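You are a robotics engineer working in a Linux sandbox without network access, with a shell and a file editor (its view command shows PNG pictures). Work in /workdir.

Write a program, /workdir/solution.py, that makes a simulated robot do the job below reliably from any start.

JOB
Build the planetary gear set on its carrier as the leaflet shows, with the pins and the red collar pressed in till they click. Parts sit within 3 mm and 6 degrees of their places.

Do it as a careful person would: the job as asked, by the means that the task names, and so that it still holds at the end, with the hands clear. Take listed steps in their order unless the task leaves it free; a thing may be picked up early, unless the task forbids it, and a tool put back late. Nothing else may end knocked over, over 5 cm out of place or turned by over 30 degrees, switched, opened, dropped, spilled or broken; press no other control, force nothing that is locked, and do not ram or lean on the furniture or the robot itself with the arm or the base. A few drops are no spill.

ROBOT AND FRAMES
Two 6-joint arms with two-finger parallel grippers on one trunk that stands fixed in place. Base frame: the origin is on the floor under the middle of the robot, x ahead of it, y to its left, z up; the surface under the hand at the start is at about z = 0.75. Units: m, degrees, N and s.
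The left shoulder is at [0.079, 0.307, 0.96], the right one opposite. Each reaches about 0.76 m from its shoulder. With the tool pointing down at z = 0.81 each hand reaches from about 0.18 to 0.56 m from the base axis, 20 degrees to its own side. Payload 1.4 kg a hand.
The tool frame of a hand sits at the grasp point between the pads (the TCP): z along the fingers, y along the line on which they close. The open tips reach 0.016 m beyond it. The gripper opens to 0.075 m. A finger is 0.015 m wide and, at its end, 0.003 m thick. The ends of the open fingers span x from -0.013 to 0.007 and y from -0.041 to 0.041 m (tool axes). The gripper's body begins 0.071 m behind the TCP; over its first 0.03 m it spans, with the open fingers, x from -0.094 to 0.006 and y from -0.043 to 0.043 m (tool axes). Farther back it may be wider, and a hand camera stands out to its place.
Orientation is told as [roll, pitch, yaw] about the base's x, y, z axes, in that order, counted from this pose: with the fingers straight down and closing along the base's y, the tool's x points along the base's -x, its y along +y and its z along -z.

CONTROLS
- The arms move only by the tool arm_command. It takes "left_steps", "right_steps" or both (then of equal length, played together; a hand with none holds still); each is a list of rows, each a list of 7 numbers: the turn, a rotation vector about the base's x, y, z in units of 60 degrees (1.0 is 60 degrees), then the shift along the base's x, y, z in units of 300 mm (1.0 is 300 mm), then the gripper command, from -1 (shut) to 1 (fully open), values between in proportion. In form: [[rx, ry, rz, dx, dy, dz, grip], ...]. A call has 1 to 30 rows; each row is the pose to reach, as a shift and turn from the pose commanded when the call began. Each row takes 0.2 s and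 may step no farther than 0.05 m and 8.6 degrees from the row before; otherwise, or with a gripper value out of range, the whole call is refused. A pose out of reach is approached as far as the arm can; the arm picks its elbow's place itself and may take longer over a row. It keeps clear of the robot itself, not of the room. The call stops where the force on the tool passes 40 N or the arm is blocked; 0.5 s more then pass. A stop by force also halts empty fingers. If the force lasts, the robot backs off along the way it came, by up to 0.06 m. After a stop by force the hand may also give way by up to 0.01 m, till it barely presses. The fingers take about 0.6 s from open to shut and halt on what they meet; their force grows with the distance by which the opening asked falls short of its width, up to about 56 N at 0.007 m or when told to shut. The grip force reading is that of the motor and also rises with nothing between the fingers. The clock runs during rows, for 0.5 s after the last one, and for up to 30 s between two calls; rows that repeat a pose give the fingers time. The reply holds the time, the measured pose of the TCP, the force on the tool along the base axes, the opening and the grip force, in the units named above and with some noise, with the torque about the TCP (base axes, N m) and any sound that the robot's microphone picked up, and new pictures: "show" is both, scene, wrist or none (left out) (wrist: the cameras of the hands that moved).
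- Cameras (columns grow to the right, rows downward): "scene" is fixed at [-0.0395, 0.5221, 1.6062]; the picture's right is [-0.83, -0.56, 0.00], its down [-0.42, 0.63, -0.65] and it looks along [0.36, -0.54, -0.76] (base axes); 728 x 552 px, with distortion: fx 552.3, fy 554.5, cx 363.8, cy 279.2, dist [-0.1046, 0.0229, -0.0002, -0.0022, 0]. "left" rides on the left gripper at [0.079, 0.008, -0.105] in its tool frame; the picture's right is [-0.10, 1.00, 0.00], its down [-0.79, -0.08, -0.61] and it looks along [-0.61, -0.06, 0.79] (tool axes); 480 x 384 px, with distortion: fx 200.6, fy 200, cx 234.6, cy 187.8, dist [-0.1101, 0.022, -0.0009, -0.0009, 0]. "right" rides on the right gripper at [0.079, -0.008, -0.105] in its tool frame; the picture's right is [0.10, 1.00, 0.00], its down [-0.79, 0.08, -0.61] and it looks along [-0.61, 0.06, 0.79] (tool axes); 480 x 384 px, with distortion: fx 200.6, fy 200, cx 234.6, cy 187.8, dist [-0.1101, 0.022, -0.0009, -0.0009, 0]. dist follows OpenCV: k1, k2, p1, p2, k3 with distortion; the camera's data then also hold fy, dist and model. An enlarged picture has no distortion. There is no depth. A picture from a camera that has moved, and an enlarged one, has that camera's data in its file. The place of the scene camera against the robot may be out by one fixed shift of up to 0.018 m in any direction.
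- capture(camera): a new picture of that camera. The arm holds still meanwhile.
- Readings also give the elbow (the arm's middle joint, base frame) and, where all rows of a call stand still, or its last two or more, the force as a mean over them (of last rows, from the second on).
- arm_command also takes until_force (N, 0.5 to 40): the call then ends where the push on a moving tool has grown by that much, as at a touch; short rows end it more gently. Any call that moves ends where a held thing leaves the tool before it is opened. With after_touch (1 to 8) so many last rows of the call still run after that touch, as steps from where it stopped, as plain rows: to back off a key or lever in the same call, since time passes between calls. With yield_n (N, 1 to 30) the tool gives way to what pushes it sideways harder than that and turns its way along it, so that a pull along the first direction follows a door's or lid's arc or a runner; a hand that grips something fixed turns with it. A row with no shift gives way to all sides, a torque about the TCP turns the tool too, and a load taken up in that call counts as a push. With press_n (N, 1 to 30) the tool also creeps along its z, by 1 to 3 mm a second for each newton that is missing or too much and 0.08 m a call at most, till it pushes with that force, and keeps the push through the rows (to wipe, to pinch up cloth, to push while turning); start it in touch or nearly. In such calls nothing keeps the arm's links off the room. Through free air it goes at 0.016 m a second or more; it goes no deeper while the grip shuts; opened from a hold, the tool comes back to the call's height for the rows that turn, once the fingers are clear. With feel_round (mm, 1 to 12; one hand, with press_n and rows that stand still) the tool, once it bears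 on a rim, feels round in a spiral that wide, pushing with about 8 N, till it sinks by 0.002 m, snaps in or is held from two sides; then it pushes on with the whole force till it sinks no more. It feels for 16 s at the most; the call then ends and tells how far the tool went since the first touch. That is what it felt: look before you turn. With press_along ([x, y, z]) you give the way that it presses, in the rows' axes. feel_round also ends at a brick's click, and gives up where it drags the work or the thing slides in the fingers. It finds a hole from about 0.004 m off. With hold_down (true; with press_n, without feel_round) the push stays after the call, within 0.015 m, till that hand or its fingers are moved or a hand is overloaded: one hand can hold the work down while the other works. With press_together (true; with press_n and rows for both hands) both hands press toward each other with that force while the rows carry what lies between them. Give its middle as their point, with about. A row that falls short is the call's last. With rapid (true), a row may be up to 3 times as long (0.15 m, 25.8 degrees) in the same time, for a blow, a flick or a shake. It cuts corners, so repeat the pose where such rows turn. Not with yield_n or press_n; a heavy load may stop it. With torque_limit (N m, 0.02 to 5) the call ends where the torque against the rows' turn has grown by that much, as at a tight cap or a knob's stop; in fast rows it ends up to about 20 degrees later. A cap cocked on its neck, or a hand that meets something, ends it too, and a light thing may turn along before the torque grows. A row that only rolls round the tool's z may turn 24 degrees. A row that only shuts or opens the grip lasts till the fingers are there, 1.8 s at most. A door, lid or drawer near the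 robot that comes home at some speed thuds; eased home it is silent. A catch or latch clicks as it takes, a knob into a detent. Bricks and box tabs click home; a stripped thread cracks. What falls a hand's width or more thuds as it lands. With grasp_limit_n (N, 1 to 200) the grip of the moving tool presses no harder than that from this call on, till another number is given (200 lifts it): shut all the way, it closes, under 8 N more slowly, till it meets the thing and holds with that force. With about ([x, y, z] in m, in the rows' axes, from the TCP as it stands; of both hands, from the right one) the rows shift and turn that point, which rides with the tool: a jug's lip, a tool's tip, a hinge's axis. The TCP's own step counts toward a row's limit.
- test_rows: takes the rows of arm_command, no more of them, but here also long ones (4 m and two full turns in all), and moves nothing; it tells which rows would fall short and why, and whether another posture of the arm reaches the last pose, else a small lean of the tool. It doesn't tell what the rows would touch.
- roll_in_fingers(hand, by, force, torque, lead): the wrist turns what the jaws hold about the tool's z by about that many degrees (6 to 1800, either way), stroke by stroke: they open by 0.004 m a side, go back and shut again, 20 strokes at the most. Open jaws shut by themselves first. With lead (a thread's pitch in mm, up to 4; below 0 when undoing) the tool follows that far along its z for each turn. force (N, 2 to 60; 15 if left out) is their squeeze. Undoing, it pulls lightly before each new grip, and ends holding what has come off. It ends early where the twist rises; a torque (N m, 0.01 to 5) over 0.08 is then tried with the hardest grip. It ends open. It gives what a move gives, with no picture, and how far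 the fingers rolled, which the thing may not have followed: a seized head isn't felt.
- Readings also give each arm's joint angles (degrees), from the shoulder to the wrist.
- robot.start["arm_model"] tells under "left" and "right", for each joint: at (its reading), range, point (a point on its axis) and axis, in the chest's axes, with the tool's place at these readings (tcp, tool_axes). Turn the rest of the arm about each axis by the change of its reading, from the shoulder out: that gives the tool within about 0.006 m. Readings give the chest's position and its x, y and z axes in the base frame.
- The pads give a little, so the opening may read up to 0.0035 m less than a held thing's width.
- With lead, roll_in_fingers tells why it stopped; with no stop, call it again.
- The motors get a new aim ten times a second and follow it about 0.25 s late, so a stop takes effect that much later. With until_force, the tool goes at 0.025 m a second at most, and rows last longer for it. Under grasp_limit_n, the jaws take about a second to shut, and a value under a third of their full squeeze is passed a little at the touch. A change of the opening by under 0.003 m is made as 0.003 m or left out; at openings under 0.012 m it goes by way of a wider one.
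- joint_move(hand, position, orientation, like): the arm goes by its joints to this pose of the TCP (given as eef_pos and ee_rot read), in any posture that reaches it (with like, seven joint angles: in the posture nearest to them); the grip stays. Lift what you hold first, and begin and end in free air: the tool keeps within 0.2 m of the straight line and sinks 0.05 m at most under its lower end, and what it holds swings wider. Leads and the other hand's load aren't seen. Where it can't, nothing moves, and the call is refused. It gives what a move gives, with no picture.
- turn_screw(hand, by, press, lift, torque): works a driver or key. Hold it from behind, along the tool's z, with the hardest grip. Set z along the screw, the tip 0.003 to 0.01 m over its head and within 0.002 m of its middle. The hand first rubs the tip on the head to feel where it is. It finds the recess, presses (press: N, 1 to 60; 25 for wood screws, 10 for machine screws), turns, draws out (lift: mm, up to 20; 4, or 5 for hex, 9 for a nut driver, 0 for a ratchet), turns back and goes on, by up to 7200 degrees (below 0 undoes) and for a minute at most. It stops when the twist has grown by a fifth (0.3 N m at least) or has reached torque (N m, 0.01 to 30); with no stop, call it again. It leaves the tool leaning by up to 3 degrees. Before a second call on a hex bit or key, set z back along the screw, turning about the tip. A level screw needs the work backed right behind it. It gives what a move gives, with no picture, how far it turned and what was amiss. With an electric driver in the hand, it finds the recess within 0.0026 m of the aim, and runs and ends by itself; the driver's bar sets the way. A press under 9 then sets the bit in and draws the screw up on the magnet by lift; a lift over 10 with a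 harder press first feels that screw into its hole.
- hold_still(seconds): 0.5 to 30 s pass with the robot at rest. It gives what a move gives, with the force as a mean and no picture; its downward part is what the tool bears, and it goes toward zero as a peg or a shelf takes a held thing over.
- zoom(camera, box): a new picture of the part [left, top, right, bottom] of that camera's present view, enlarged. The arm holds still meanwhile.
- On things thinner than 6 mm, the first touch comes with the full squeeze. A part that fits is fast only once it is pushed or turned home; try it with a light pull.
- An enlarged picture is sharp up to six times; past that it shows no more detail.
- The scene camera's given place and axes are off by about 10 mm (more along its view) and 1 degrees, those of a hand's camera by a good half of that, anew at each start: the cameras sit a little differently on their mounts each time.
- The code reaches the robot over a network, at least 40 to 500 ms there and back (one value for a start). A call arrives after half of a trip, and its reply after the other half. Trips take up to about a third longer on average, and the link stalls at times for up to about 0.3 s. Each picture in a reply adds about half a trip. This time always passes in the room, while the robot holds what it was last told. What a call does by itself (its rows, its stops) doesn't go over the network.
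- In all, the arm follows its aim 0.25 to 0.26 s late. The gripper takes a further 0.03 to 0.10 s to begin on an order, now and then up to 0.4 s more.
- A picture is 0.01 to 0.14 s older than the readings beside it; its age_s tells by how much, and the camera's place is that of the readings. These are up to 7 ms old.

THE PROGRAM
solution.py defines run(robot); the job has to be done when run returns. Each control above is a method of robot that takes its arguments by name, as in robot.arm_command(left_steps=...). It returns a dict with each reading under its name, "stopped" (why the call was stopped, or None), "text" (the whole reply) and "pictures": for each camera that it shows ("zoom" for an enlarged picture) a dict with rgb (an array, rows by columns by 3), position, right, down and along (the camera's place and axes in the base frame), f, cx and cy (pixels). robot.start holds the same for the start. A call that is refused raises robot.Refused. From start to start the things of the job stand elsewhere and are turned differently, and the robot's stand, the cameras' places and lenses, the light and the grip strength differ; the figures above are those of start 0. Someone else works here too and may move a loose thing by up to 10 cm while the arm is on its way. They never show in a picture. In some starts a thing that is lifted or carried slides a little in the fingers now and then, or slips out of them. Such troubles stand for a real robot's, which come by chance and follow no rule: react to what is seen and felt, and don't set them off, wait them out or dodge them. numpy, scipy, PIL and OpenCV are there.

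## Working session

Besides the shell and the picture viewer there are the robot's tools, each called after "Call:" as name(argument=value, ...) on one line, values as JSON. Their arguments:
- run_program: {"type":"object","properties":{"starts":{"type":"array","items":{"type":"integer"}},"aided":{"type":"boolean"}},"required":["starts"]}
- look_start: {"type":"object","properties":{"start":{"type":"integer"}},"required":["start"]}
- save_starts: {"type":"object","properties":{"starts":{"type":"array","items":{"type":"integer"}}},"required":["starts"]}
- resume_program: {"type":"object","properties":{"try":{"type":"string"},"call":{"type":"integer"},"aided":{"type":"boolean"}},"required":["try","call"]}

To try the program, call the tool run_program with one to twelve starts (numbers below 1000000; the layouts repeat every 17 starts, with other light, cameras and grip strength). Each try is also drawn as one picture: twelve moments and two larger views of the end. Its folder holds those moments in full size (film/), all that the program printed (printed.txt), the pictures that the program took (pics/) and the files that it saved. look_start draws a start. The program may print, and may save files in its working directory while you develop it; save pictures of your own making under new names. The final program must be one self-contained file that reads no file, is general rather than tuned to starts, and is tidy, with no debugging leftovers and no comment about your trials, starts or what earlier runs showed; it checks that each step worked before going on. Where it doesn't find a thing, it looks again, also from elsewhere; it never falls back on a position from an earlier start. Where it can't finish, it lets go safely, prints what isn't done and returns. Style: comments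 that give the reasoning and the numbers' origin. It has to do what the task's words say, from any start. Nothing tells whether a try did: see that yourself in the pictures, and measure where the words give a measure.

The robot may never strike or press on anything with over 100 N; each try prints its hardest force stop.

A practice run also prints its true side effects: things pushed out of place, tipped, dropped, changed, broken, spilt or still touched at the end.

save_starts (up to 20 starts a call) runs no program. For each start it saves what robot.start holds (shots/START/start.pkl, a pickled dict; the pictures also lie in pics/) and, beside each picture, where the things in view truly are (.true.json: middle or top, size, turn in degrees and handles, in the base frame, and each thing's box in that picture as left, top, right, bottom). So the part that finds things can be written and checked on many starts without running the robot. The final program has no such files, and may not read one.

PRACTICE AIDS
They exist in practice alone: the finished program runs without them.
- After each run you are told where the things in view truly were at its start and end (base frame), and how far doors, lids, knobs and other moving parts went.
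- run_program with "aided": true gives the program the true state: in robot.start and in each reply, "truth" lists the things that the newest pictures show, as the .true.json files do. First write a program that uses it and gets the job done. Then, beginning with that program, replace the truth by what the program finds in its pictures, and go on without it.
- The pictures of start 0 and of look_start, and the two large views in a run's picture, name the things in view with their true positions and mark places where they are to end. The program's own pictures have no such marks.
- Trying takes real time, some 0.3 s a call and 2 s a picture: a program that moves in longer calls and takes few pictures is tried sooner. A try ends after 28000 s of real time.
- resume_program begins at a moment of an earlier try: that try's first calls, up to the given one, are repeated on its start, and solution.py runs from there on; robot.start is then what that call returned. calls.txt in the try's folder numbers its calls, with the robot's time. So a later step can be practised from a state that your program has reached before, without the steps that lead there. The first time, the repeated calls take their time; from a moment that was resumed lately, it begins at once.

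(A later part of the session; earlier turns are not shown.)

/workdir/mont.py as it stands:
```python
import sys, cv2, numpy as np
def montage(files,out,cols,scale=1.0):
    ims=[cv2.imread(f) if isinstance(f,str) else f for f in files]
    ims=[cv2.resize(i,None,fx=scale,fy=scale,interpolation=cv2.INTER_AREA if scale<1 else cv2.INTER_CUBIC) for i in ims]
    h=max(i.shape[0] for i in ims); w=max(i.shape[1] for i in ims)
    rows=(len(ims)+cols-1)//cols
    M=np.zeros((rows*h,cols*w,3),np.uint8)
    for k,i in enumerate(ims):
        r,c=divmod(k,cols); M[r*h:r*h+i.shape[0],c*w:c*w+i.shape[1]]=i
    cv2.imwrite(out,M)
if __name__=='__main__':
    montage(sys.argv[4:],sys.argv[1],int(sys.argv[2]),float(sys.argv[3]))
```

```bash
cd /workdir && cat src/m8*.py src/m9*.py; cat d2.py dbg.py lg mv.py
```

```text
# ------------------------------------------------------------------ handling

CORNER = np.array([6.0, 0.0, 16.0])         # lowest point of a finger that leans forward, tool axes
HOVER = 36.0                                # from this far above, the camera sees a part in full


def grasps(part):
    """The ways to take a part, as its poses in tool axes, the widths between the fingers, and a
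    number that grasps share if they differ only by the part's symmetry."""
    shape, leans = part.shape, np.arange(5, 56, 5) * DEG
    if not part.lies:
        # A pad rests on two teeth of a gear, or between two arms of the star plate.
        count = shape.teeth[0] if shape.teeth else 4 if shape is STAR else 24
        sides = [-53.25, 53.25] if shape is RING else [0]     # the ring is taken by its wall
        yaw, lean, side = grid((np.arange(count) + 0.5) * 2 * np.pi / count, leans, sides)
        ahead = 4.5 if shape.teeth or shape is PIN else 2.5
        corner = shift(side[:, None] * Y + shape.grip * Z - ahead * X)
        frame = np.eye(4) if part.stands else inv(part.pose) @ part.flipped()
        width, group = np.full_like(yaw, shape.width), lean + side
    else:
        # Across its near end, so that the far end can be stood on; or from end to end.
        yaw, lean = grid(np.arange(4) * np.pi / 2, np.arange(7, 56, 3) * DEG)
        across = abs(np.cos(yaw)) > 0.5
        corner = shift(np.where(across, 5 - shape.height / 2, -2)[:, None] * X
                       - (shape.radius + 1) * Z)
        frame = inv(part.pose) @ upright(part.middle, np.arctan2(*part.pose[1::-1, 2]))
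        width, group = np.where(across, shape.width, shape.height), lean + 9 * yaw
    tools = frame @ spin(2, yaw) @ corner @ spin(1, np.pi - lean) @ shift(-CORNER)
    return inv(tools), width, group


def attitudes(shape, in_hand):
    """The poses, over the origin, in which a part so held can be put on the bench."""
    x, y, z = in_hand[:3, 2]
    leans = wrap(np.arctan2(-x, -z) + np.arange(4) * np.pi / 2)
    for lean in [20 * DEG] if abs(y) > 0.7 else leans[abs(leans) < 60 * DEG]:
        pose = tool_pose(np.zeros(3), 0.0, lean) @ in_hand
        up = np.rint(pose[2, 2])
        pose = twist(np.r_[0, 0, 0, np.cross(pose[:3, 2], up * Z)]) @ pose
        yield shift((shape.height / 2 if up else shape.radius) * Z - Part(shape, pose).middle) @ pose


class Handler(Worker):
    """A hand that takes parts and puts them down."""

    def strain(self, poses, opening, reliefs, extra=0.0):
        """How awkward it is to work at each tool pose; infinite where it is out of reach."""
        leeway = np.minimum(self.leeway(poses), self.leeway(shift(HOVER * Z) @ poses))
        # At a lean of 20 degrees the camera looks on well and a push hardly bends the wrist.
        lean, cant = np.arcsin(-poses[:, 2, 0]), np.arcsin(poses[:, 2, 1])
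        cost = ((lean - 20 * DEG) / (25 * DEG)) ** 2 + (cant / (10 * DEG)) ** 2 + extra
        cost += (self.joints(poses)[:, 5] / 2) ** 2 + 10 * DEG / np.maximum(leeway, 1e-3)
        cost += 20 * behind_platform(place_of(poses), place_of(poses @ self.mount()) + HOVER * Z)
        cost[leeway < 2.5 * DEG] = np.inf
        order = np.argsort(cost)
        cost[order[300:]] = np.inf
        best = order[np.isfinite(cost[order])]
        if len(best):
            hull = hand_hull(opening, self.mount())
            points = apply(poses[best], hull)
            points[:, hull[:, 2] < -30, 2] -= 6     # only the fingers may touch the bench
            for weight, above in zip((1.0, 0.2, 0.06), reliefs):
                cost[best] += weight * (-above(points).min(1) - 2).clip(0)
        return cost

    def best_goal(self, in_hand, width, goals_for, reliefs):
        """goals_for(hand, in_hand) gives the poses open to a part so held, and what they cost."""
        goals, extra = goals_for(self, in_hand)
        cost = self.strain(goals @ inv(in_hand), width + 8, reliefs, extra)
        return cost.min(), goals[cost.argmin()]

    def plan(self, part, goals_for, reliefs):
        """The easiest grasp that also gets the part to one of the goals: cost, grasp, width."""
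        in_hand, width, group = grasps(part)
        tools = part.pose @ inv(in_hand)
        cost = np.zeros(len(tools))
        for failed in part.failures:
            cost += 3 * np.exp(-norm(norm(tools[:, :3, :3] - failed[:3, :3])) / 0.6)
        for value in np.unique(width):
            same = width == value
            cost[same] = self.strain(tools[same], value + 14, reliefs, cost[same])
        best, done = (np.inf, None, None), set()
        for k in np.argsort(cost):
            if cost[k] < best[0] and group[k] not in done:
                done.add(group[k])
                total = cost[k] + self.best_goal(in_hand[k], width[k], goals_for, reliefs)[0]
                if total < best[0]:
                    best = total, in_hand[k], width[k]
        return best

    def sink(self, goal, heights, steer=True):
        """Comes down through these heights above a pose, making up for the miss at each. Where
        something bars the way, it stops at a push of some 4 N. Gives the height reached."""
        for height in heights:
            stage = shift(height * Z) @ goal
            self.go(stage)
            lag = self.tool()[2, 3] - stage[2, 3]
            dbg.log('   sink', height, dbg.d6(stage, self.tool()), self.force, self.gap)  #D
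            if self.stopped or (lag > 4 and not steer):
                break
            self.correct(stage, [steer, steer, 1])
        return height + lag

    def rise(self, height):
        self.go(shift(height * Z) @ self.tool())

    def spot(self, view, part, reach, belief):
        """Finds a loose part within reach of its last pose, and notes where it is now."""
        shape = part.shape
        fit = locate(self.bench, view, part, [part.pose], reach, belief)
        dbg.show('spot', view, dbg.LAST)  #D
        dbg.log('spot', shape.name, fit and fit.support, fit and dbg.d6(part.pose, fit.pose), part.middle, dbg.truth(part.middle))  #D
        if not fit:
            raise Missing('the %s is not where it was' % shape.name, part)
        part.pose = fit.pose

    def study(self, part):
        """Takes a close look at a part: from above, or aslant to see the end of a lying pin."""
        axis = part.pose[:3, 2] * part.lies
        size = max(part.shape.radius, part.shape.height / 2)
        view = self.inspect(part.middle, size + 18, 150 + size, sides=unit(Z + [axis, -axis]))
        if not view:
            raise Trouble('the %s cannot be seen from near' % part.shape.name)
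        self.spot(view, part, 14, resting_belief(part.shape, 8))
        if part.shape is PIN and socket_end(view, part.pose) < 0:
            part.pose = part.flipped()
        part.studied_by = self.side

    def home_in(self, part):
        """Looks at a part from between the fingers. This view may be flat, so it says little
        about the distance, and that stays as it was."""
        size = max(part.shape.radius, part.shape.height / 2)
        view = self.look(part.middle, size + 12)
        self.spot(view, part, 7, belief_of([1.5, 1.5, 1], [1, 1, 5]))
        if part.shape is PIN and socket_end(view, part.pose) < 0:
            part.pose = part.flipped()
            raise Trouble('the pin lies the other way round')

    def measure(self, view):
        """Finds the held part in a picture, and notes how it sits in the fingers."""
        part, prior = self.held, view.tool @ self.in_hand
        fit = locate(self.bench, view, part, [prior], 5, belief_of([1.5, 1.5, 0.6], [2, 2, 8]))
        dbg.log('held', fit and fit.support, fit and dbg.d6(prior, fit.pose), self.gap, dbg.truth(place_of(prior)))  #D
        if fit:
            part.pose, self.in_hand = fit.pose, inv(view.tool) @ fit.pose
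        return fit

    def pick(self, part, in_hand, width):
        dbg.log('PICK', self.side, part.shape.name, dbg.tp(part.pose @ inv(in_hand)))  #D
        self.opening, part.studied_by = width + 16, None
        self.travel(shift(HOVER * Z) @ part.pose @ inv(in_hand))
        self.home_in(part)
        self.sink(part.pose @ inv(in_hand), [HOVER, 27, 20, 15, 12])
        self.home_in(part)
        goal = part.pose @ inv(in_hand)
        self.sink(goal, [9, 6, 4, 2, 0])
        self.grip(0)
        dbg.log('gripped', self.gap, dbg.d6(goal, self.tool()))  #D
        if not -5 < self.gap - width < 4:
            part.failures.append(goal)
            self.grip(width + 16)
            self.rise(HOVER)
            raise Trouble('the fingers missed the %s' % part.shape.name)
        self.held, self.in_hand = part, inv(self.tool()) @ part.pose
        view = self.look(part.middle, max(part.shape.radius + 10, 30))
        self.measure(view)
        dbg.show('grip', view, dbg.LAST)  #D
        self.rise(HOVER)
        dbg.log('lifted', self.gap, self.force, self.in_hand[:3, 3])  #D

    def let_go(self, room):
        """Opens by this much and draws the hand up."""
        self.held.pose = self.tool() @ self.in_hand
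        self.held, self.in_hand = None, np.eye(4)
        self.grip(self.gap + room)
        self.rise(HOVER)

    def set_down(self, pose):
        part = self.held
        dbg.log('SET DOWN', dbg.tp(pose @ inv(self.in_hand)))  #D
        self.travel(shift(20 * Z) @ pose @ inv(self.in_hand))
        view = self.look(apply(self.tool() @ self.in_hand, part.shape.height / 2 * Z),
                         max(part.shape.radius + 10, 30))
        self.measure(view)
        dbg.show('carry', view, dbg.LAST)  #D
        goal = pose @ inv(self.in_hand)
        self.sink(goal, [16, 11, 7, 4])
        height = self.sink(goal, np.arange(2, -9, -2), steer=False)
        dbg.log('touched', height)  #D
        self.let_go(24)
        part.pose = pose


# ----------------------------------------------------------------------- job

# The leaflet's steps. For each kind of part: its places on the carrier, the height of its lower
# face there, and the height at which it first meets what guides it.
CENTRE = np.zeros((1, 3))
STEPS = [(PIN, HOLES, -8, 0), (BEARING, CENTRE, 0, 35), (SUN, CENTRE, 4, 35),
         (PINION, HOLES, 0, 28), (RING, CENTRE, 0, 20), (STAR, CENTRE, 21, 28),
         (COLLAR, CENTRE, 26, 35)]


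class Job:
    def __init__(self, robot):
        self.bench = Bench()
        self.hands = [Handler(robot, side, self.bench) for side in ('left', 'right')]
        self.carrier = None

    def seated(self, shape):
        return [part for part in self.bench.of_kind(shape) if part.seat is not None]

    def use(self, hand):
        """Gets the other hand out of this one's way."""
        for other in self.hands:
            if other is not hand:
                other.park()
        return hand

    def seats(self, shape, places, height):
        """All poses on the carrier that are open to a part; a gear's teeth have to mesh."""
        count = shape.teeth[0] if shape.teeth else 4 if shape is STAR else 24
        yaws = np.arange(count) * 2 * np.pi / count
        if shape in (PINION, RING):
            # A tooth faces a gap on every line of centres, and the carrier has one along x.
            phases = [16 * yaw_of(part.seat) for part in self.seated(SUN)]
            phases += [np.pi - 12 * yaw_of(part.seat) for part in self.seated(PINION)]
            sun = np.angle(np.exp(1j * np.array(phases)).sum())
            yaws = yaws + ((np.pi if shape is PINION else 0) - sun) / count
        taken = [place_of(part.seat) for part in self.seated(shape)]
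        return np.concatenate([upright(place + height * Z, yaws) for place in places
                               if all(norm((place - other)[:2]) > 10 for other in taken)])

    def on_carrier(self, step):
        goals = self.carrier.pose @ self.seats(*step[:3])
        return lambda hand, in_hand: (goals, 0)

    def on_bench(self, part):
        """Goals on bare mat near the carrier, where a part can be taken anew."""
        bench = self.bench
        spots = bench.spots[::10, ::10].reshape(-1, 3)
        taken = bench.relief([part], 0)(bench.spots) < -1
        room = ndimage.distance_transform_edt(~taken)[bench.cells(spots)] * bench.CELL
        cost = norm(spots - place_of(self.carrier.pose)) / 80
        cost += (part.shape.radius + 45 - room).clip(0) / 5
        best = np.argsort(cost)[:60]
        which, yaw = grid(best, np.arange(24) * 15 * DEG)

        def goals_for(hand, in_hand):
            ways = list(attitudes(part.shape, in_hand))
            goals = np.concatenate([upright(spots[which], yaw) @ way for way in ways])
            # Upright is best. A lying part is stood up most easily with its top toward the arm.
            away = (goals[:, :3, 2] * unit(place_of(goals) - hand.chain.base)).sum(1)
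            up = goals[:, 2, 2]
            return goals, np.tile(cost[which], len(ways)) + 20 * (1 - up) + 4 * away * (up < 0.5)
        return goals_for

    def reliefs(self, part):
        return [self.bench.relief([part], margin) for margin in (2, 6, 12)]

    def choose(self, parts, goals_of):
        """The cost, grasp, width, hand and part by which one of the goals is most easily reached."""
        options = []
        for part in parts:
            goals_for, reliefs = goals_of(part), self.reliefs(part)
            options += [(*hand.plan(part, goals_for, reliefs), hand, part) for hand in self.hands]
        dbg.log('options', np.array([o[0] for o in options]))  #D
        return min(options, key=lambda option: option[0], default=(np.inf,))

    def sight(self, hand):
        """Takes a picture of the carrier and the held part. Gives the view and the carrier's pose
        as this hand sees it now, which takes out the play in its joints."""
        carrier = self.carrier
        middle = place_of(carrier.pose) + 15 * Z
        view = hand.look(middle, 78)
        held = None  #D
        if hand.held:
            hand.held.pose = view.tool @ hand.in_hand
            hand.measure(view)
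            held = dbg.LAST  #D
        outline = self.bench.outline(view, CARRIER, [carrier])
        fit = refine(view, outline, carrier.pose, belief_of([2, 2, 1], [0.3, 0.3, 1]),
                     reaches=(9, 6, 4, 3, 2, 2))
        dbg.show('sight', view, fit, held)  #D
        dbg.log('carrier', fit.support, len(fit.edges), dbg.d6(carrier.pose, fit.pose))  #D
        return view, fit.pose

    def insert(self, hand, seat, entry):
        part = hand.held
        entry -= seat[2, 3]
        dbg.log('INSERT', seat[:3, 3], dbg.tp(self.carrier.pose @ seat @ inv(hand.in_hand)))  #D
        hand.travel(shift((entry + 18) * Z) @ self.carrier.pose @ seat @ inv(hand.in_hand))
        goal = self.sight(hand)[1] @ seat @ inv(hand.in_hand)
        hand.sink(goal, entry + np.array([15, 11, 8, 6]))
        for height in (5, 4, 4):
            carrier = self.sight(hand)[1]
            goal = carrier @ seat @ inv(hand.in_hand)
            miss = change(part.pose, carrier @ seat)
            dbg.log('miss', dbg.d6(carrier @ seat, part.pose))  #D
            if norm(miss[:2]) < 0.7:
                break
            hand.sink(goal, entry + np.array([height, height - 0.5, height - 1]))
        dbg.check('aligned')  #D
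        height = hand.sink(goal, np.r_[entry:-3:-2.5], steer=False)
        dbg.log('reached', height, 'entry', entry)  #D
        self.sight(hand)
        if part.shape in (PIN, COLLAR):
            for force in (8, 12, 16, 20, 24, 28):
                hand.push(goal, force)
                dbg.log('push', force, dbg.d6(goal, hand.tool()), hand.force, hand.clicked)  #D
                if hand.clicked or hand.stopped:
                    break
            hand.push(goal, 2)
            dbg.log('eased', dbg.d6(goal, hand.tool()), hand.force)  #D
            self.sight(hand)
        hand.let_go(8)
        part.seat = seat
        part.pose = self.carrier.pose @ seat
        view, carrier = self.sight(hand)
        fit = examine(self.bench, view, part.shape, carrier @ seat, belief_of([0.5, 0.5, 5], [1, 1, 10]), [part])
        dbg.show('seat', view, dbg.LAST)  #D
        dbg.log('SEATED', fit and fit.support, fit and dbg.d6(carrier @ seat, fit.pose), dbg.truth(part.middle))  #D
        if fit and part.shape.teeth:
            part.seat = upright(place_of(seat), yaw_of(inv(carrier) @ fit.pose))

    def advance(self, step):
        """Takes the next move toward getting one more part of this step in its place."""
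        shape, _, _, entry = step
        loose = [part for part in self.bench.of_kind(shape) if part.seat is None]
        loose = [part for part in loose if part.studied_by] or loose
        cost, *plan = self.choose([part for part in loose if part.stands],
                                  lambda part: self.on_carrier(step))
        direct = cost < 25
        if not direct:
            cost, *plan = self.choose(loose, self.on_bench)
        if cost == np.inf:
            raise Trouble('no hand reaches the %s' % shape.name)
        in_hand, width, hand, part = plan
        self.use(hand)
        if part.studied_by != hand.side:
            return hand.study(part)
        hand.pick(part, in_hand, width)
        goals_for = self.on_carrier(step) if direct else self.on_bench(part)
        goal = hand.best_goal(hand.in_hand, width, goals_for, self.reliefs(part))[1]
        if direct:
            self.insert(hand, inv(self.carrier.pose) @ goal, entry)
        else:
            hand.set_down(goal)

    def build(self):
        for step in STEPS:
            while len(self.seated(step[0])) < len(step[1]):
                dbg.check(step[0].name)  #D
                self.advance(step)
def run(robot):
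    job,S=dbg.begin(robot)
    try:
        if not S:
            job.carrier=survey(job.hands,job.bench)
            dbg.log('found',[len(job.bench.of_kind(s)) for s in SET],job.carrier.pose[:3,3])
            for h in job.hands: dbg.log(h.errors*np.r_[[57.3]*6,[1]*6,[57.3]*3,1,1,1])
            dbg.check('survey')
            if os.path.exists('/workdir/only_survey'): return
        job.build()
    except Exception as e:
        dbg.log(dbg.traceback.format_exc());print(type(e).__name__,e.args[:1])
import os
import pickle,numpy as np,cv2,time,glob,os,re,traceback
G={};P=None;LAST=None
def fmt(a):
    if isinstance(a,np.ndarray): return '['+' '.join('%.1f'%x for x in a.ravel())+']'
    if isinstance(a,(float,np.floating)): return '%.2f'%a
    return str(a)
def log(*a):
    with open('log.txt','a') as f: f.write('%4d '%(P.n if P else 0)+' '.join(map(fmt,a))+'\n')
def d6(A,B):
    c=G['change'](A,B);c[3:]*=57.3;return c
def tp(T):
    return np.r_[T[:3,3],np.degrees(np.arctan2(-T[0,1],T[1,1])),np.degrees(np.arcsin(-T[2,0])),np.degrees(np.arcsin(T[2,1]))]
class Proxy:
    def __init__(s,robot): s.r=robot;s.n=0;s.start=robot.start;s.Refused=robot.Refused;s.last=robot.start;s.truth=None;s.ln=None
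    def __getattr__(s,name):
        f=getattr(s.r,name)
        def call(**k):
            s.n+=1;r=f(**k)
            if 'time_s' in r: s.last=r;s.ln=s.n
            if r.get('truth'): s.truth=r['truth']
            if r.get('stopped'): log('STOPPED',r['stopped'])
            for l in r.get('text','').split('\n'):
                if re.search('sound|click|thud|heard|left the|short|slip',l,re.I): log('TEXT',l[:200])
            return r
        return call
def truth(near,r=30):
    if not P.truth: return ''
    t=min(P.truth,key=lambda t:np.linalg.norm(np.array(t['centre'])*1000-near))
    return '%s %s yaw %s tilt %s'%(t['name'],fmt(np.array(t['centre'])*1000),t.get('yaw'),t.get('tilt'))
def show(tag,view,*fits):
    s=1.5;im=cv2.resize(view.lens['rgb'][...,::-1],None,fx=s,fy=s,interpolation=cv2.INTER_CUBIC)
    for f in fits:
        if f is None or not len(f.edges): continue
        for a,u in zip(f.agree,(view.pixels(G['apply'](f.pose,f.edges[:,:3]))+.5)*s-.5):
            if abs(u).max()<1e4: cv2.circle(im,(int(u[0]*16),int(u[1]*16)),17,(0,255,0) if a>.3 else (0,0,255),-1,cv2.LINE_AA,4)
    cv2.putText(im,'%d %s'%(P.n,tag),(4,22),0,.8,(0,255,255),2);os.makedirs('d',exist_ok=True)
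    cv2.imwrite('d/%04d_%s.jpg'%(P.n,tag.replace(' ','_')),im,[cv2.IMWRITE_JPEG_QUALITY,90])
    pickle.dump((view.hand.side,view.q,view.gap,view.lens,view.target,state(JOB[0],False)),open('d/%04d.pkl'%P.n,'wb'))
JOB=[None]
HK=('errors','q','aim','lead','opening','gap','in_hand')
def state(job,maps=True):
    b=job.bench;parts=[{**vars(p),'shape':p.shape.name} for p in b.parts]
    return dict(parts=parts,maps={k:getattr(b,k) for k in('clutter','bare','paper','seen')} if maps else {},
        hands=[{**{k:np.copy(v) if isinstance(v,np.ndarray) else v for k,v in vars(h).items() if k not in('robot','chain','bench','lens','held')},'held':b.parts.index(h.held) if h.held in b.parts else None} for h in job.hands])
def restore(job,S,G):
    sh={v.name:v for v in G.values() if isinstance(v,G['Shape'])};b=job.bench;b.parts=[]
    for d in S['parts']:
        p=G['Part'](sh[d['shape']],d['pose']);vars(p).update({k:v for k,v in d.items() if k!='shape'});b.parts.append(p)
    vars(b).update(S['maps'])
    for h,d in zip(job.hands,S['hands']):
        vars(h).update(d);h.held=None if d['held'] is None else b.parts[d['held']]
    job.carrier=b.parts[0] if b.parts else None
def key(r): return '%.1f'%r['time_s']
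def check(tag):
    if P.ln!=P.n: return
    pickle.dump(dict(n=P.n,start=P.start,**state(JOB[0])),open('ck_%04d_t%s_%s.pkl'%(P.n,key(P.last),tag.replace(' ','_')),'wb'));log('CHECKPOINT',tag,key(P.last))
def begin(robot):
    global P
    P=Proxy(robot);S=None
    if robot.start['time_s']>0:
        st=re.search(r'start(\d+)',os.getcwd()).group(1);t=robot.start['time_s']
        F=sorted(glob.glob('/workdir/runs/*_start%s*/ck_*.pkl'%st),key=os.path.getmtime,reverse=True)
        f=min(F,key=lambda f:abs(float(re.search(r'_t([\d.]+)_',f).group(1))-t));S=pickle.load(open(f,'rb'));P.start=S['start'];P.n=S['n'];log('resumed',f,t)
    job=G['Job'](P);JOB[0]=job
    if S: restore(job,S,G)
    return job,S
def attach(g): G.update(g)
#!/bin/bash
# lg run [from] [to] [grep -v pattern]
awk -v a=${2:-0} -v b=${3:-99999} '{n=$1+0; if (n==0) n=last; last=n; if (n>=a && n<=b) print}' runs/$1*/log.txt | grep -v -E "${4:-^$}" | cut -c1-170
import sys,glob,os,cv2
from mont import montage
# mv.py run from to [cols] [scale] [tag]
r,a,b=sys.argv[1],int(sys.argv[2]),int(sys.argv[3]);tag=sys.argv[6] if len(sys.argv)>6 else ''
F=[f for f in sorted(glob.glob(f'runs/{r}*/d/*{tag}*.jpg')) if a<=int(os.path.basename(f)[:4])<=b]
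if os.path.exists('v/a.png'): os.remove('v/a.png')
montage(F,'v/a.png',min(len(F),int(sys.argv[4]) if len(sys.argv)>4 else 4),float(sys.argv[5]) if len(sys.argv)>5 else .55)
```

View /workdir/start0/pics/000_scene.png

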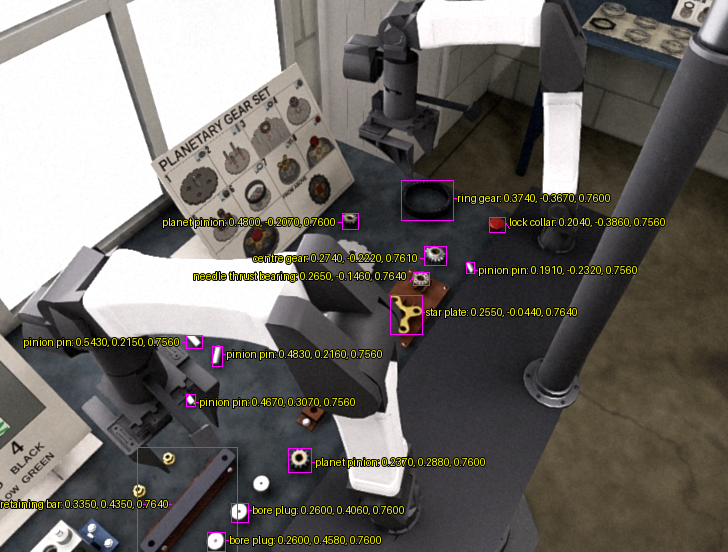

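```bash
cd /workdir && python3 build.py d2.py && ls only_survey 2>/dev/null; cat build.py
```

```text
import sys,glob,re
# python3 build.py [driver.py] [--final]
args=[a for a in sys.argv[1:] if not a.startswith('--')]
src=''.join(open(f).read() for f in sorted(glob.glob('/workdir/src/m*.py')))
clean=''.join(l for l in src.splitlines(True) if not l.rstrip().endswith('#D'))
open('/workdir/lib.py','w').write(clean)
if '--final' in sys.argv: src=clean
else:
    src+='\n\nimport sys; sys.path.insert(0,"/workdir"); import dbg\n'
    for a in args: src+=open(a).read()
    src+='\ndbg.attach(globals())\n'
open('/workdir/solution.py','w').write(src)
compile(src,'solution.py','exec')
```

Call:
resume_program(try="runs/017_start16", call=93, aided=true)

```text
start 16: the program ran to its end; ended at 242 s after 5 calls; force stops 0; side effects: none; picture: runs/020_start16/film.png
truly, at the start (base frame, m): needle thrust bearing middle [0.315, -0.151, 0.761], turned -89.0 degrees; centre gear middle [0.259, -0.322, 0.761], turned 3.0 degrees; planet pinion middle [0.388, -0.209, 0.76], turned 119.0 degrees; planet pinion middle [0.566, 0.262, 0.76], turned 137.0 degrees; planet pinion middle [0.495, 0.102, 0.76], turned 46.0 degrees; planet pinion middle [0.361, 0.293, 0.76], turned 111.0 degrees; ring gear middle [0.402, -0.366, 0.76], turned 147.0 degrees; star plate middle [0.305, -0.044, 0.764], turned -45.0 degrees; pinion pin middle [0.412, 0.078, 0.756], turned -65.0 degrees; pinion pin middle [0.395, 0.156, 0.756], turned 170.0 degrees; pinion pin middle [0.552, 0.147, 0.756], turned 104.0 degrees; lock collar middle [0.244, -0.39, 0.756], turned 139.0 degrees; bore plug middle [0.31, 0.406, 0.76], turned -90.0 degrees; bore plug middle [0.31,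 0.458, 0.76], turned -90.0 degrees; bore plug middle [0.31, 0.354, 0.76], turned -90.0 degrees; retaining bar middle [0.385, 0.435, 0.764], turned -90.0 degrees
truly, at the end (base frame, m): needle thrust bearing middle [0.315, -0.151, 0.761], turned -89.0 degrees; centre gear middle [0.259, -0.322, 0.761], turned 3.0 degrees; planet pinion middle [0.388, -0.209, 0.76], turned 119.0 degrees; planet pinion middle [0.566, 0.262, 0.76], turned 137.0 degrees; planet pinion middle [0.495, 0.102, 0.76], turned 46.0 degrees; planet pinion middle [0.361, 0.293, 0.76], turned 111.0 degrees; ring gear middle [0.402, -0.366, 0.76], turned 147.0 degrees; star plate middle [0.305, -0.044, 0.764], turned -45.0 degrees; pinion pin middle [0.412, 0.078, 0.756], turned -65.0 degrees; pinion pin middle [0.395, 0.156, 0.756], turned 170.0 degrees; pinion pin middle [0.669, 0.055, 0.756], turned -2.0 degrees; pinion pin middle [0.552, 0.147, 0.756], turned 104.0 degrees; lock collar middle [0.244, -0.39, 0.756], turned 139.0 degrees; flange nut middle [0.465, 0.405, 0.755], turned -90.0 degrees; planet carrier middle [0.46, -0.08, 0.786], turned -90.0 degrees; bore plug middle [0.31, 0.354, 0.76], turned -90.0 degrees
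ValueError ('matmul: Input operand 1 does not have enough dimensions (has 0, gufunc core with signature (n?,k),(k,m?)->(n?,m?) requires 1)',)
```

```bash
cd /workdir && ./lg 020 0 999
```

```text
  93 resumed /workdir/runs/019_start16/ck_0093_t228.0_pin.pkl 228.00
  93 options []
  93 options [12.1 11.2 187.8 inf 11.9 19.3 11.1 29.2]
  95 spot pin 0.96 [2.1 -4.4 -2.9 2.5 0.6 0.0] [546.3 153.6 756.1] pinion pin [552.0 147.0 756.0] yaw 104.0 tilt 90
  95 socket 0.72 0.21
  95 options []
  95 options [11.9 24.2]
  95 PICK left pin [543.4 169.8 762.0 -76.6 49.0 0.0]
  97 spot pin 0.78 [1.1 2.7 -0.9 -0.7 -0.2 0.4] [548.3 149.3 753.9] pinion pin [552.0 147.0 756.0] yaw 104.0 tilt 90
  97 socket 0.95 0.20
  98    sink 36.00 [-0.5 -2.2 -1.3 0.4 0.5 -0.4] [1.2 -0.2 -0.6] 28.30
  98 Traceback (most recent call last):
  File "solution.py", line 1530, in run
    job.build()
    ~~~~~~~~~^^
  File "solution.py", line 1517, in build
    self.advance(step)
    ~~~~~~~~~~~~^^^^^^
  File "solution.py", line 1505, in advance
    hand.pick(part, in_hand, width)
    ~~~~~~~~~^^^^^^^^^^^^^^^^^^^^^^
  File "solution.py", line 1316, in pick
    self.sink(part.pose @ inv(in_hand), [HOVER, 27, 20, 15, 12])
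    ~~~~~~~~~^^^^^^^^^^^^^^^^^^^^^^^^^^^^^^^^^^^^^^^^^^^^^^^^^^^
  File "solution.py", line 1264, in sink
    self.correct(stage, [steer, steer, 1])
    ~~~~~~~~~~~~^^^^^^^^^^^^^^^^^^^^^^^^^^
  File "solution.py", line 309, in correct
    miss = change(self.tool() @ self.in_hand, goal @ self.in_hand)
                  ~~~~~~~~~~~~^~~~~~~~~~~~~~
ValueError: matmul: Input operand 1 does not have enough dimensions (has 0, gufunc core with signature (n?,k),(k,m?)->(n?,m?) requires 1)
```

```bash
cd /workdir && python3 - <<'E'
s=open('dbg.py').read()
s=s.replace("h.held=None if d['held'] is None else b.parts[d['held']]","h.held=None if d['held'] is None else b.parts[d['held']]\n        if h.held is None: h.in_hand=np.eye(4)")
open('dbg.py','w').write(s)
E
```

```text
(no output)
```

Call:
resume_program(try="runs/017_start16", call=93, aided=true)

```text
start 16: the program ran to its end; ended at 832 s after 374 calls; force stops 0; side effects: none; picture: runs/021_start16/film.png
truly, at the start (base frame, m): needle thrust bearing middle [0.315, -0.151, 0.761], turned -89.0 degrees; centre gear middle [0.259, -0.322, 0.761], turned 3.0 degrees; planet pinion middle [0.388, -0.209, 0.76], turned 119.0 degrees; planet pinion middle [0.566, 0.262, 0.76], turned 137.0 degrees; planet pinion middle [0.495, 0.102, 0.76], turned 46.0 degrees; planet pinion middle [0.361, 0.293, 0.76], turned 111.0 degrees; ring gear middle [0.402, -0.366, 0.76], turned 147.0 degrees; star plate middle [0.305, -0.044, 0.764], turned -45.0 degrees; pinion pin middle [0.412, 0.078, 0.756], turned -65.0 degrees; pinion pin middle [0.395, 0.156, 0.756], turned 170.0 degrees; pinion pin middle [0.552, 0.147, 0.756], turned 104.0 degrees; lock collar middle [0.244, -0.39, 0.756], turned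 139.0 degrees; bore plug middle [0.31, 0.406, 0.76], turned -90.0 degrees; bore plug middle [0.31, 0.458, 0.76], turned -90.0 degrees; bore plug middle [0.31, 0.354, 0.76], turned -90.0 degrees; retaining bar middle [0.385, 0.435, 0.764], turned -90.0 degrees
truly, at the end (base frame, m): needle thrust bearing middle [0.315, -0.151, 0.761], turned -89.0 degrees; centre gear middle [0.259, -0.322, 0.761], turned 3.0 degrees; planet pinion middle [0.388, -0.209, 0.76], turned 119.0 degrees; planet pinion middle [0.566, 0.262, 0.76], turned 137.0 degrees; planet pinion middle [0.495, 0.102, 0.76], turned 46.0 degrees; planet pinion middle [0.361, 0.293, 0.76], turned 111.0 degrees; ring gear middle [0.402, -0.366, 0.76], turned 147.0 degrees; star plate middle [0.305, -0.044, 0.764], turned -45.0 degrees; pinion pin middle [0.415, -0.086, 0.788], turned -56.0 degrees; pinion pin middle [0.495, -0.08, 0.792], turned -80.0 degrees; pinion pin middle [0.669, 0.055, 0.756], turned -2.0 degrees; pinion pin middle [0.46, -0.114, 0.792], turned -155.0 degrees; lock collar middle [0.244, -0.39, 0.756], turned 139.0 degrees; planet carrier middle [0.46, -0.08, 0.786], turned -90.0 degrees; leaflet middle [0.68, -0.186, 0.883], turned -86.0 degrees; flange nut middle [0.465, 0.405, 0.755], turned -90.0 degrees
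Trouble ('the pin lies the other way round',)
```

```bash
cd /workdir && ./lg 021 0 999 'sink|CHECK|options' | cut -c1-150
```

```text
  93 resumed /workdir/runs/019_start16/ck_0093_t228.0_pin.pkl 228.00
  95 spot pin 0.95 [2.2 -4.2 -2.8 2.5 0.6 0.0] [546.3 153.6 756.1] pinion pin [552.0 147.0 756.0] yaw 104.0 tilt 90
  95 socket 0.72 0.21
  95 PICK left pin [543.5 170.0 762.0 -76.6 49.0 -0.0]
  97 spot pin 0.78 [1.0 2.7 -0.8 -0.7 -0.2 0.3] [548.4 149.4 754.0] pinion pin [552.0 147.0 756.0] yaw 104.0 tilt 90
  97 socket 0.95 0.19
 103 spot pin 0.85 [-0.3 -0.3 -1.1 -0.2 -0.1 -0.1] [549.3 152.1 753.0] pinion pin [552.0 147.0 756.0] yaw 104.0 tilt 90
 103 socket 0.98 0.15
 109 gripped 10.30 [0.9 -0.2 1.0 -0.3 -0.0 0.2]
 110 held 0.60 [0.5 -0.5 1.0 0.0 0.0 -3.0] 10.30 pinion pin [553.0 147.0 756.0] yaw 15.0 tilt 90
 111 lifted 10.30 [-0.4 -0.4 -0.6] [-19.2 -0.7 35.4]
 111 SET DOWN [483.4 46.9 789.6 75.0 -39.2 3.2]
 114 held 0.98 [0.0 0.0 -0.0 0.1 0.0 -0.0] 10.30 pinion pin [484.0 37.0 790.0] yaw 77.0 tilt 0
 123 touched -1.12
 129 spot pin 0.63 [1.4 -1.1 1.7 0.4 0.9 2.4] [480.0 40.0 768.0] pinion pin [483.0 36.0 768.0] yaw 77.0 tilt 0
 129 socket 1.00 0.03
 129 PICK right pin [471.0 29.6 781.9 39.9 54.5 0.9]
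 132 spot pin 0.85 [1.3 -0.7 -0.9 -0.1 -0.4 -0.0] [481.7 38.7 769.7] pinion pin [483.0 36.0 768.0] yaw 77.0 tilt 0
 132 socket -0.30 0.27
 138 spot pin 0.67 [1.4 1.5 0.2 0.1 0.0 -0.0] [483.1 38.0 768.8] pinion pin [483.0 36.0 768.0] yaw 77.0 tilt 0
 138 socket -0.11 0.09
 144 gripped 10.60 [1.6 0.6 1.8 0.3 -0.5 0.2]
 145 held 0.74 [0.1 -1.6 -0.0 -0.8 0.4 0.2] 10.60 pinion pin [484.0 35.0 768.0] yaw 77.0 tilt 0
 146 lifted 10.60 [-0.1 -0.1 -0.8] [-9.9 -0.8 7.2]
 146 SET DOWN [333.7 -259.1 767.4 -0.0 -33.6 -0.0]
 149 held 0.91 [-1.0 0.7 -0.7 -0.0 -3.8 -0.6] 10.60 pinion pin [320.0 -260.0 775.0] yaw 88.0 tilt 88
 159 touched -2.90
 163 spot pin 0.96 [-1.3 1.6 4.2 0.2 0.9 -0.2] [394.6 157.5 756.6] pinion pin [395.0 156.0 756.0] yaw 170.0 tilt 90
 163 socket 0.80 0.25
 163 PICK right pin [374.0 162.4 769.9 -9.7 43.0 -0.0]
 165 spot pin 0.93 [0.6 0.5 0.3 -0.1 -0.6 0.0] [393.2 159.1 761.1] pinion pin [395.0 156.0 756.0] yaw 170.0 tilt 90
 165 socket 0.93 0.21
 171 spot pin 0.75 [0.2 -0.2 -0.7 -0.0 -0.2 0.0] [393.8 159.6 761.1] pinion pin [395.0 156.0 756.0] yaw 170.0 tilt 90
 171 socket 0.97 0.19
 177 gripped 10.30 [0.2 1.1 1.0 0.2 -0.1 -0.0]
 178 held None None 10.30 pinion pin [395.0 156.0 756.0] yaw -94.0 tilt 90
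 179 lifted 10.30 [0.1 1.4 -0.2] [-20.5 -1.2 33.0]
 179 SET DOWN [521.2 -189.4 787.7 -90.0 -45.8 0.0]
 182 held 0.92 [-0.1 0.7 0.1 0.6 0.7 -0.0] 10.30 pinion pin [519.0 -180.0 786.0] yaw -93.0 tilt 1
 191 touched -1.75
 195 spot pin 0.95 [1.5 0.5 0.3 -0.4 -1.5 0.1] [520.0 -180.0 768.0] pinion pin [522.0 -179.0 768.0] yaw -93.0 tilt 0
 195 socket 1.00 0.11
 195 PICK right pin [516.3 -179.8 783.2 7.8 21.4 -0.6]
 197 spot pin 0.79 [-0.1 0.3 -0.1 0.8 0.4 0.4] [521.0 -179.3 768.3] pinion pin [522.0 -179.0 768.0] yaw -93.0 tilt 0
 197 socket 0.70 0.42
 203 spot pin 0.81 [-0.1 0.1 -0.4 0.1 -0.0 0.0] [521.0 -179.3 768.2] pinion pin [522.0 -179.0 768.0] yaw -93.0 tilt 0
 203 socket 0.64 0.58
 209 gripped 10.60 [0.2 0.4 -0.0 0.1 -0.4 0.1]
 210 held 0.81 [0.1 -0.6 -0.2 0.3 -0.4 0.0] 10.60 pinion pin [522.0 -180.0 768.0] yaw -93.0 tilt 0
 211 lifted 10.60 [0.7 0.5 0.4] [7.7 -0.9 32.6]
 211 INSERT [35.0 0.0 -8.0] [489.9 -79.4 807.3 22.6 20.0 -0.2]
 213 held 0.81 [-0.1 -0.2 -0.0 -0.1 -0.2 0.0] 10.60 pinion pin [494.0 -83.0 815.0] yaw -79.0 tilt 2
 213 carrier 0.88 304 [0.8 0.1 0.0 0.3 0.1 -0.1]
 218 held 0.78 [-0.5 -0.0 0.0 -0.0 0.8 0.2] 10.60 pinion pin [495.0 -80.0 805.0] yaw -79.0 tilt 2
 218 carrier 0.87 289 [0.9 0.1 0.0 0.3 0.1 -0.1]
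 218 miss [-1.5 -0.7 14.0 -0.0 1.4 0.2]
 222 held 0.80 [-0.3 0.3 -0.0 0.5 0.3 0.2] 10.60 pinion pin [496.0 -80.0 801.0] yaw -79.0 tilt 1
 222 carrier 0.89 287 [0.9 -0.0 0.5 0.3 0.0 -0.1]
 222 miss [-0.2 0.2 9.7 0.6 0.5 0.0]
 225 reached 7.03 entry 8.00
 226 held 0.69 [-1.5 -0.3 -0.0 -0.1 1.8 0.1] 10.60 pinion pin [496.0 -79.0 799.0] yaw -79.0 tilt 1
 226 carrier 0.87 282 [1.0 0.4 0.1 0.3 0.0 0.0]
 227 push 8 [-1.7 0.3 2.2 -0.0 -0.2 -0.0] [-2.9 -1.7 8.9] False
 228 push 12 [-1.9 -0.1 0.8 -0.2 -0.0 -0.0] [0.1 0.5 12.5] False
 229 TEXT heard: snap
 229 push 16 [-2.9 0.1 -3.8 -0.6 0.4 -0.1] [2.0 1.2 14.2] True
 230 eased [-1.2 0.8 -0.2 -0.3 -0.2 -0.1] [-2.3 -1.4 -0.4]
 231 held 0.90 [0.5 0.4 0.2 0.4 -0.3 -0.2] 10.60 pinion pin [495.0 -79.0 792.0] yaw -79.0 tilt 1
 231 carrier 0.84 272 [0.6 0.6 -0.0 0.3 0.2 0.1]
 234 carrier 0.86 287 [1.0 0.3 0.4 0.3 0.0 0.0]
 234 SEATED 0.72 [-0.1 0.2 0.3 -0.1 -0.3 -0.2] pinion pin [495.0 -80.0 792.0] yaw -79.0 tilt 1
 237 spot pin 0.77 [0.1 -3.4 0.0 2.6 1.2 -0.7] [408.3 82.5 756.1] pinion pin [412.0 78.0 756.0] yaw -65.0 tilt 90
 237 socket 0.74 0.01
 241 spot pin 0.92 [0.9 1.5 1.3 -2.1 -1.0 0.3] [408.7 79.2 757.0] pinion pin [412.0 78.0 756.0] yaw -65.0 tilt 90
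 241 socket 0.68 0.31
 241 PICK right pin [415.3 68.5 769.2 114.7 22.0 0.0]
 243 spot pin 0.90 [1.2 -1.0 0.1 -0.1 -0.0 0.1] [409.7 80.7 759.1] pinion pin [412.0 78.0 756.0] yaw -65.0 tilt 90
 243 socket 0.73 0.31
 249 spot pin 0.70 [0.1 0.1 0.1 0.1 0.1 0.1] [410.9 79.7 759.2] pinion pin [412.0 78.0 756.0] yaw -65.0 tilt 90
 249 socket 0.82 0.29
 255 gripped 10.30 [1.6 0.2 0.6 0.0 -0.7 -0.1]
 256 held 0.66 [2.7 1.3 -0.2 -0.0 -0.0 -0.5] 10.30 pinion pin [412.0 78.0 756.0] yaw -148.0 tilt 90
 257 lifted 10.30 [-0.3 0.6 -0.3] [-25.7 -1.3 22.0]
 257 SET DOWN [506.1 -182.5 766.8 15.0 22.0 0.0]
 260 held 0.56 [0.0 0.1 -0.1 -0.1 0.5 0.3] 10.30 pinion pin [522.0 -177.0 775.0] yaw -173.0 tilt 91
 268 touched 0.36
 272 spot pin 0.83 [3.1 2.8 0.6 -0.3 1.2 -0.0] [520.0 -180.0 756.0] pinion pin [525.0 -177.0 756.0] yaw 105.0 tilt 90
 272 socket 0.72 0.18
 272 PICK right pin [505.0 -181.9 766.1 14.6 40.0 0.0]
 274 spot pin 0.74 [-0.6 -0.3 -0.3 0.1 -0.5 -0.0] [523.1 -177.1 757.0] pinion pin [525.0 -177.0 756.0] yaw 105.0 tilt 90
 274 socket 0.91 0.19
 280 spot pin 0.65 [0.7 0.1 -0.5 0.1 -0.5 -0.1] [522.5 -177.4 756.6] pinion pin [525.0 -177.0 756.0] yaw 105.0 tilt 90
 280 socket 0.95 0.12
 286 gripped 10.50 [0.7 0.9 0.9 -0.2 0.1 -0.1]
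 287 held None None 10.50 pinion pin [525.0 -177.0 756.0] yaw 105.0 tilt 90
 288 lifted 10.50 [0.3 -0.9 -0.6] [-20.8 -0.6 30.9]
 288 SET DOWN [520.6 -189.6 786.0 -90.0 -48.8 -0.1]
 291 held 0.95 [-0.1 0.7 0.0 0.7 -0.7 0.2] 10.50 pinion pin [520.0 -176.0 784.0] yaw -61.0 tilt 1
 299 touched 1.05
 303 spot pin 0.97 [1.7 0.7 0.3 -0.1 -0.5 0.0] [520.0 -180.0 768.0] pinion pin [522.0 -179.0 768.0] yaw -61.0 tilt 0
 303 socket 1.00 0.11
 303 PICK right pin [517.1 -179.8 783.3 6.7 20.4 -0.2]
 305 spot pin 0.79 [0.5 0.4 0.1 0.4 -0.3 0.1] [521.5 -179.3 768.3] pinion pin [522.0 -179.0 768.0] yaw -61.0 tilt 0
 305 socket 0.70 0.44
 311 spot pin 0.81 [-0.4 0.2 -0.4 0.1 -0.3 0.0] [522.0 -179.1 768.4] pinion pin [522.0 -179.0 768.0] yaw -61.0 tilt 0
 311 socket 0.64 0.50
 317 gripped 10.60 [0.0 0.3 -0.9 -0.0 -0.4 0.1]
 318 held None None 10.60 pinion pin [522.0 -179.0 768.0] yaw -61.0 tilt 0
 319 lifted 10.60 [-1.1 -0.2 -1.2] [7.2 -0.3 31.7]
 319 INSERT [-35.0 0.0 -8.0] [419.7 -80.2 806.2 22.6 20.4 -0.1]
 321 held 0.97 [0.3 -0.9 -0.1 0.2 -0.9 -0.0] 10.60 pinion pin [425.0 -80.0 816.0] yaw -46.0 tilt 1
 321 carrier 0.92 206 [1.0 1.1 0.1 0.4 0.2 0.0]
 326 held 0.88 [-0.4 -0.2 -0.1 -0.5 0.6 0.0] 10.60 pinion pin [425.0 -79.0 805.0] yaw -46.0 tilt 2
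 326 carrier 0.96 196 [1.0 1.1 0.3 0.4 0.2 0.1]
 326 miss [-1.2 0.4 14.2 -0.9 0.7 0.2]
 330 held 0.88 [-0.3 -0.1 0.0 -0.1 0.3 0.0] 10.60 pinion pin [425.0 -79.0 802.0] yaw -46.0 tilt 2
 330 carrier 0.96 194 [1.2 0.5 0.4 0.4 0.1 0.0]
 330 miss [-1.3 0.3 10.8 -0.5 0.7 0.2]
 334 held 0.89 [0.0 -0.0 0.0 -0.1 -0.1 0.0] 10.60 pinion pin [426.0 -80.0 802.0] yaw -46.0 tilt 2
 334 carrier 0.96 196 [1.3 0.5 0.3 0.4 0.1 -0.0]
 334 miss [-0.7 -0.6 11.1 -0.3 0.3 0.1]
 340 reached 8.02 entry 8.00
 341 held 0.87 [-0.1 0.1 -0.1 0.3 0.2 0.1] 10.60 pinion pin [429.0 -78.0 800.0] yaw -46.0 tilt 1
 341 carrier 0.96 197 [1.1 0.5 0.0 0.4 0.2 -0.0]
 342 push 8 [1.5 0.8 6.6 -0.0 -0.2 0.3] [-1.1 -0.3 12.4] False
 343 push 12 [1.3 1.0 5.6 0.1 -0.3 0.3] [-3.0 -0.5 15.0] False
 344 push 16 [1.0 0.1 5.2 -0.1 -0.3 0.2] [-1.2 0.7 19.3] False
 345 push 20 [-0.2 -0.1 3.9 -0.1 -0.0 0.3] [-3.3 0.1 22.2] False
 346 push 24 [-3.2 -2.4 -0.8 -0.8 0.9 0.2] [-2.0 -1.3 25.7] False
 347 push 28 [-4.1 -2.9 -2.5 -0.8 0.9 0.4] [-1.7 0.1 29.8] False
 348 eased [2.0 0.9 7.4 0.2 -0.7 0.2] [-2.6 -2.1 7.4]
 349 held 0.90 [0.1 -0.0 0.0 0.0 -0.0 0.0] 10.60 pinion pin [429.0 -78.0 800.0] yaw -47.0 tilt 1
 349 carrier 0.94 197 [0.9 0.4 -1.0 0.3 0.3 -0.0]
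 352 carrier 0.95 223 [0.8 0.5 0.4 0.4 0.1 0.1]
 352 SEATED None None pinion pin [415.0 -86.0 788.0] yaw -56.0 tilt 90
 354 spot pin 0.76 [-0.9 0.7 -1.0 -0.0 2.2 0.1] [320.0 -260.0 756.0] pinion pin [319.0 -261.0 756.0] yaw 91.0 tilt 90
 354 socket 0.58 0.03
 354 PICK right pin [319.1 -259.9 765.7 90.4 16.0 -0.0]
 356 spot pin 0.86 [0.8 -1.2 1.2 0.0 -0.9 1.6] [319.1 -259.3 755.7] pinion pin [319.0 -261.0 756.0] yaw 91.0 tilt 90
 356 socket 0.03 0.27
 362 spot pin 0.82 [0.3 -0.7 0.1 0.0 -0.3 -0.1] [320.0 -260.0 757.2] pinion pin [319.0 -261.0 756.0] yaw 91.0 tilt 90
 362 socket 0.02 0.26
 368 gripped 34.70 [-0.3 0.1 0.0 0.2 -0.0 0.2]
 369 held 0.68 [-0.0 -0.5 -0.3 -0.0 0.2 0.7] 34.70 pinion pin [318.0 -261.0 756.0] yaw 91.0 tilt 90
 370 lifted 34.70 [0.0 -0.1 -0.3] [2.6 17.7 9.3]
 370 SET DOWN [519.7 -179.1 766.4 -60.0 20.0 0.0]
 373 held 0.62 [-0.7 0.7 -0.2 -0.1 0.1 -0.1] 34.70 pinion pin [518.0 -184.0 774.0] yaw -60.0 tilt 91
 381 touched 0.91
 385 spot pin 0.91 [1.1 -2.0 -0.6 -1.6 2.9 -1.6] [520.0 -180.0 756.0] pinion pin [522.0 -182.0 756.0] yaw -61.0 tilt 90
 385 socket 0.69 0.19
 385 PICK right pin [502.4 -191.8 764.5 29.0 49.0 0.0]
 387 spot pin 0.73 [0.2 -0.5 -0.5 0.3 -0.6 0.2] [520.9 -181.6 756.5] pinion pin [522.0 -182.0 756.0] yaw -61.0 tilt 90
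 387 socket 0.96 0.15
 393 spot pin 0.69 [1.2 0.1 -0.6 -0.0 0.0 0.1] [521.1 -182.1 755.8] pinion pin [522.0 -182.0 756.0] yaw -61.0 tilt 90
 393 socket 0.98 0.14
 399 gripped 10.30 [1.7 -0.5 1.2 -0.0 0.1 -0.2]
 400 held None None 10.30 pinion pin [524.0 -183.0 756.0] yaw -60.0 tilt 90
 401 lifted 10.30 [1.2 -0.4 -0.7] [-17.8 1.4 34.8]
 401 SET DOWN [461.1 -208.9 788.0 -75.0 -40.2 -0.2]
 404 held 0.90 [-1.4 1.0 0.0 1.6 -1.5 0.4] 10.30 pinion pin [460.0 -199.0 787.0] yaw 156.0 tilt 1
 412 touched 0.45
 416 spot pin 0.94 [-0.5 -0.5 0.3 -0.0 -0.3 -0.1] [460.0 -200.0 768.0] pinion pin [460.0 -200.0 768.0] yaw 156.0 tilt 0
 416 socket 1.00 0.11
 416 PICK right pin [453.8 -202.3 783.3 18.8 25.3 -0.1]
 418 spot pin 0.77 [0.7 0.7 -0.2 0.5 -0.4 0.1] [459.4 -200.5 768.3] pinion pin [460.0 -200.0 768.0] yaw 156.0 tilt 0
 418 socket 0.65 0.65
 424 spot pin 0.78 [-0.1 0.3 -0.5 0.3 -0.2 0.0] [460.0 -199.9 768.1] pinion pin [460.0 -200.0 768.0] yaw 156.0 tilt 0
 424 socket 0.58 0.72
 430 gripped 10.60 [0.4 -0.0 -0.2 0.1 -0.5 0.1]
 431 held 0.82 [1.2 -0.7 -0.0 0.3 -1.1 -0.1] 10.60 pinion pin [461.0 -201.0 768.0] yaw 156.0 tilt 0
 432 lifted 10.60 [0.3 0.8 -0.7] [8.4 -0.9 32.4]
 432 INSERT [0.0 -35.0 -8.0] [455.8 -118.8 807.0 67.7 24.3 -0.0]
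 434 held 0.61 [-0.2 0.1 -0.0 0.5 0.2 -0.1] 10.60 pinion pin [457.0 -120.0 815.0] yaw -156.0 tilt 2
 434 carrier 0.90 175 [0.4 0.6 0.4 0.2 0.1 0.1]
 439 held 0.70 [0.1 -0.4 0.1 -0.2 -0.1 -0.0] 10.60 pinion pin [458.0 -114.0 806.0] yaw -155.0 tilt 2
 439 carrier 0.93 173 [0.8 0.6 0.2 0.2 0.1 0.0]
 439 miss [-2.3 -0.0 14.4 0.1 0.0 -0.0]
 443 held 0.66 [-0.1 -0.3 0.1 -0.1 -0.1 -0.0] 10.60 pinion pin [461.0 -113.0 804.0] yaw -155.0 tilt 2
 443 carrier 0.93 171 [0.5 0.5 0.3 0.2 0.1 0.0]
 443 miss [0.2 0.9 13.0 0.0 -0.0 0.0]
 447 held 0.67 [0.1 0.1 0.1 0.3 -0.3 -0.0] 10.60 pinion pin [458.0 -114.0 801.0] yaw -155.0 tilt 2
 447 carrier 0.94 171 [0.7 0.5 0.4 0.2 0.1 0.0]
 447 miss [-2.9 -0.3 10.3 0.1 0.1 -0.0]
 453 reached 7.16 entry 8.00
 454 held 0.76 [0.0 -0.1 -0.0 0.0 -0.1 -0.0] 10.60 pinion pin [460.0 -113.0 799.0] yaw -155.0 tilt 2
 454 carrier 0.95 169 [0.7 0.4 -0.2 0.2 0.1 -0.1]
 455 push 8 [0.5 -0.4 2.2 -0.2 -0.2 0.1] [2.1 0.1 10.9] False
 456 TEXT heard: snap
 456 push 12 [0.3 -0.5 -2.2 -0.3 0.1 0.2] [0.7 -0.3 14.7] True
 457 eased [0.9 0.3 0.1 0.0 -0.3 0.3] [1.0 0.8 1.8]
 458 held None None 10.60 pinion pin [460.0 -114.0 792.0] yaw -155.0 tilt 2
 458 carrier 0.91 159 [0.3 0.8 -0.3 0.1 0.1 0.1]
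 461 carrier 0.89 175 [0.0 1.3 0.5 0.2 0.1 0.1]
 461 SEATED 0.77 [0.0 -0.0 0.8 -0.4 -0.8 -0.2] pinion pin [460.0 -114.0 792.0] yaw -155.0 tilt 2
 465 spot pin 0.92 [-4.0 2.4 -3.3 0.0 1.1 0.3] [663.7 59.9 756.5] pinion pin [669.0 55.0 756.0] yaw -2.0 tilt 90
 465 socket -0.77 0.01
 465 PICK left pin [637.7 62.8 760.4 -1.1 52.0 0.0]
 467 spot pin 0.82 [-0.3 -2.5 -1.5 0.0 -0.1 0.0] [659.6 62.3 752.9] pinion pin [669.0 55.0 756.0] yaw -2.0 tilt 90
 467 socket -0.96 0.05
 467 Traceback (most recent call last):
  File "solution.py", line 1530, in run
    job.build()
    ~~~~~~~~~^^
  File "solution.py", line 1517, in build
    self.advance(step)
    ~~~~~~~~~~~~^^^^^^
  File "solution.py", line 1505, in advance
    hand.pick(part, in_hand, width)
    ~~~~~~~~~^^^^^^^^^^^^^^^^^^^^^^
  File "solution.py", line 1315, in pick
    self.home_in(part)
    ~~~~~~~~~~~~^^^^^^
  File "solution.py", line 1300, in home_in
    raise Trouble('the pin lies the other way round')
<run_path>.Trouble: the pin lies the other way round
```

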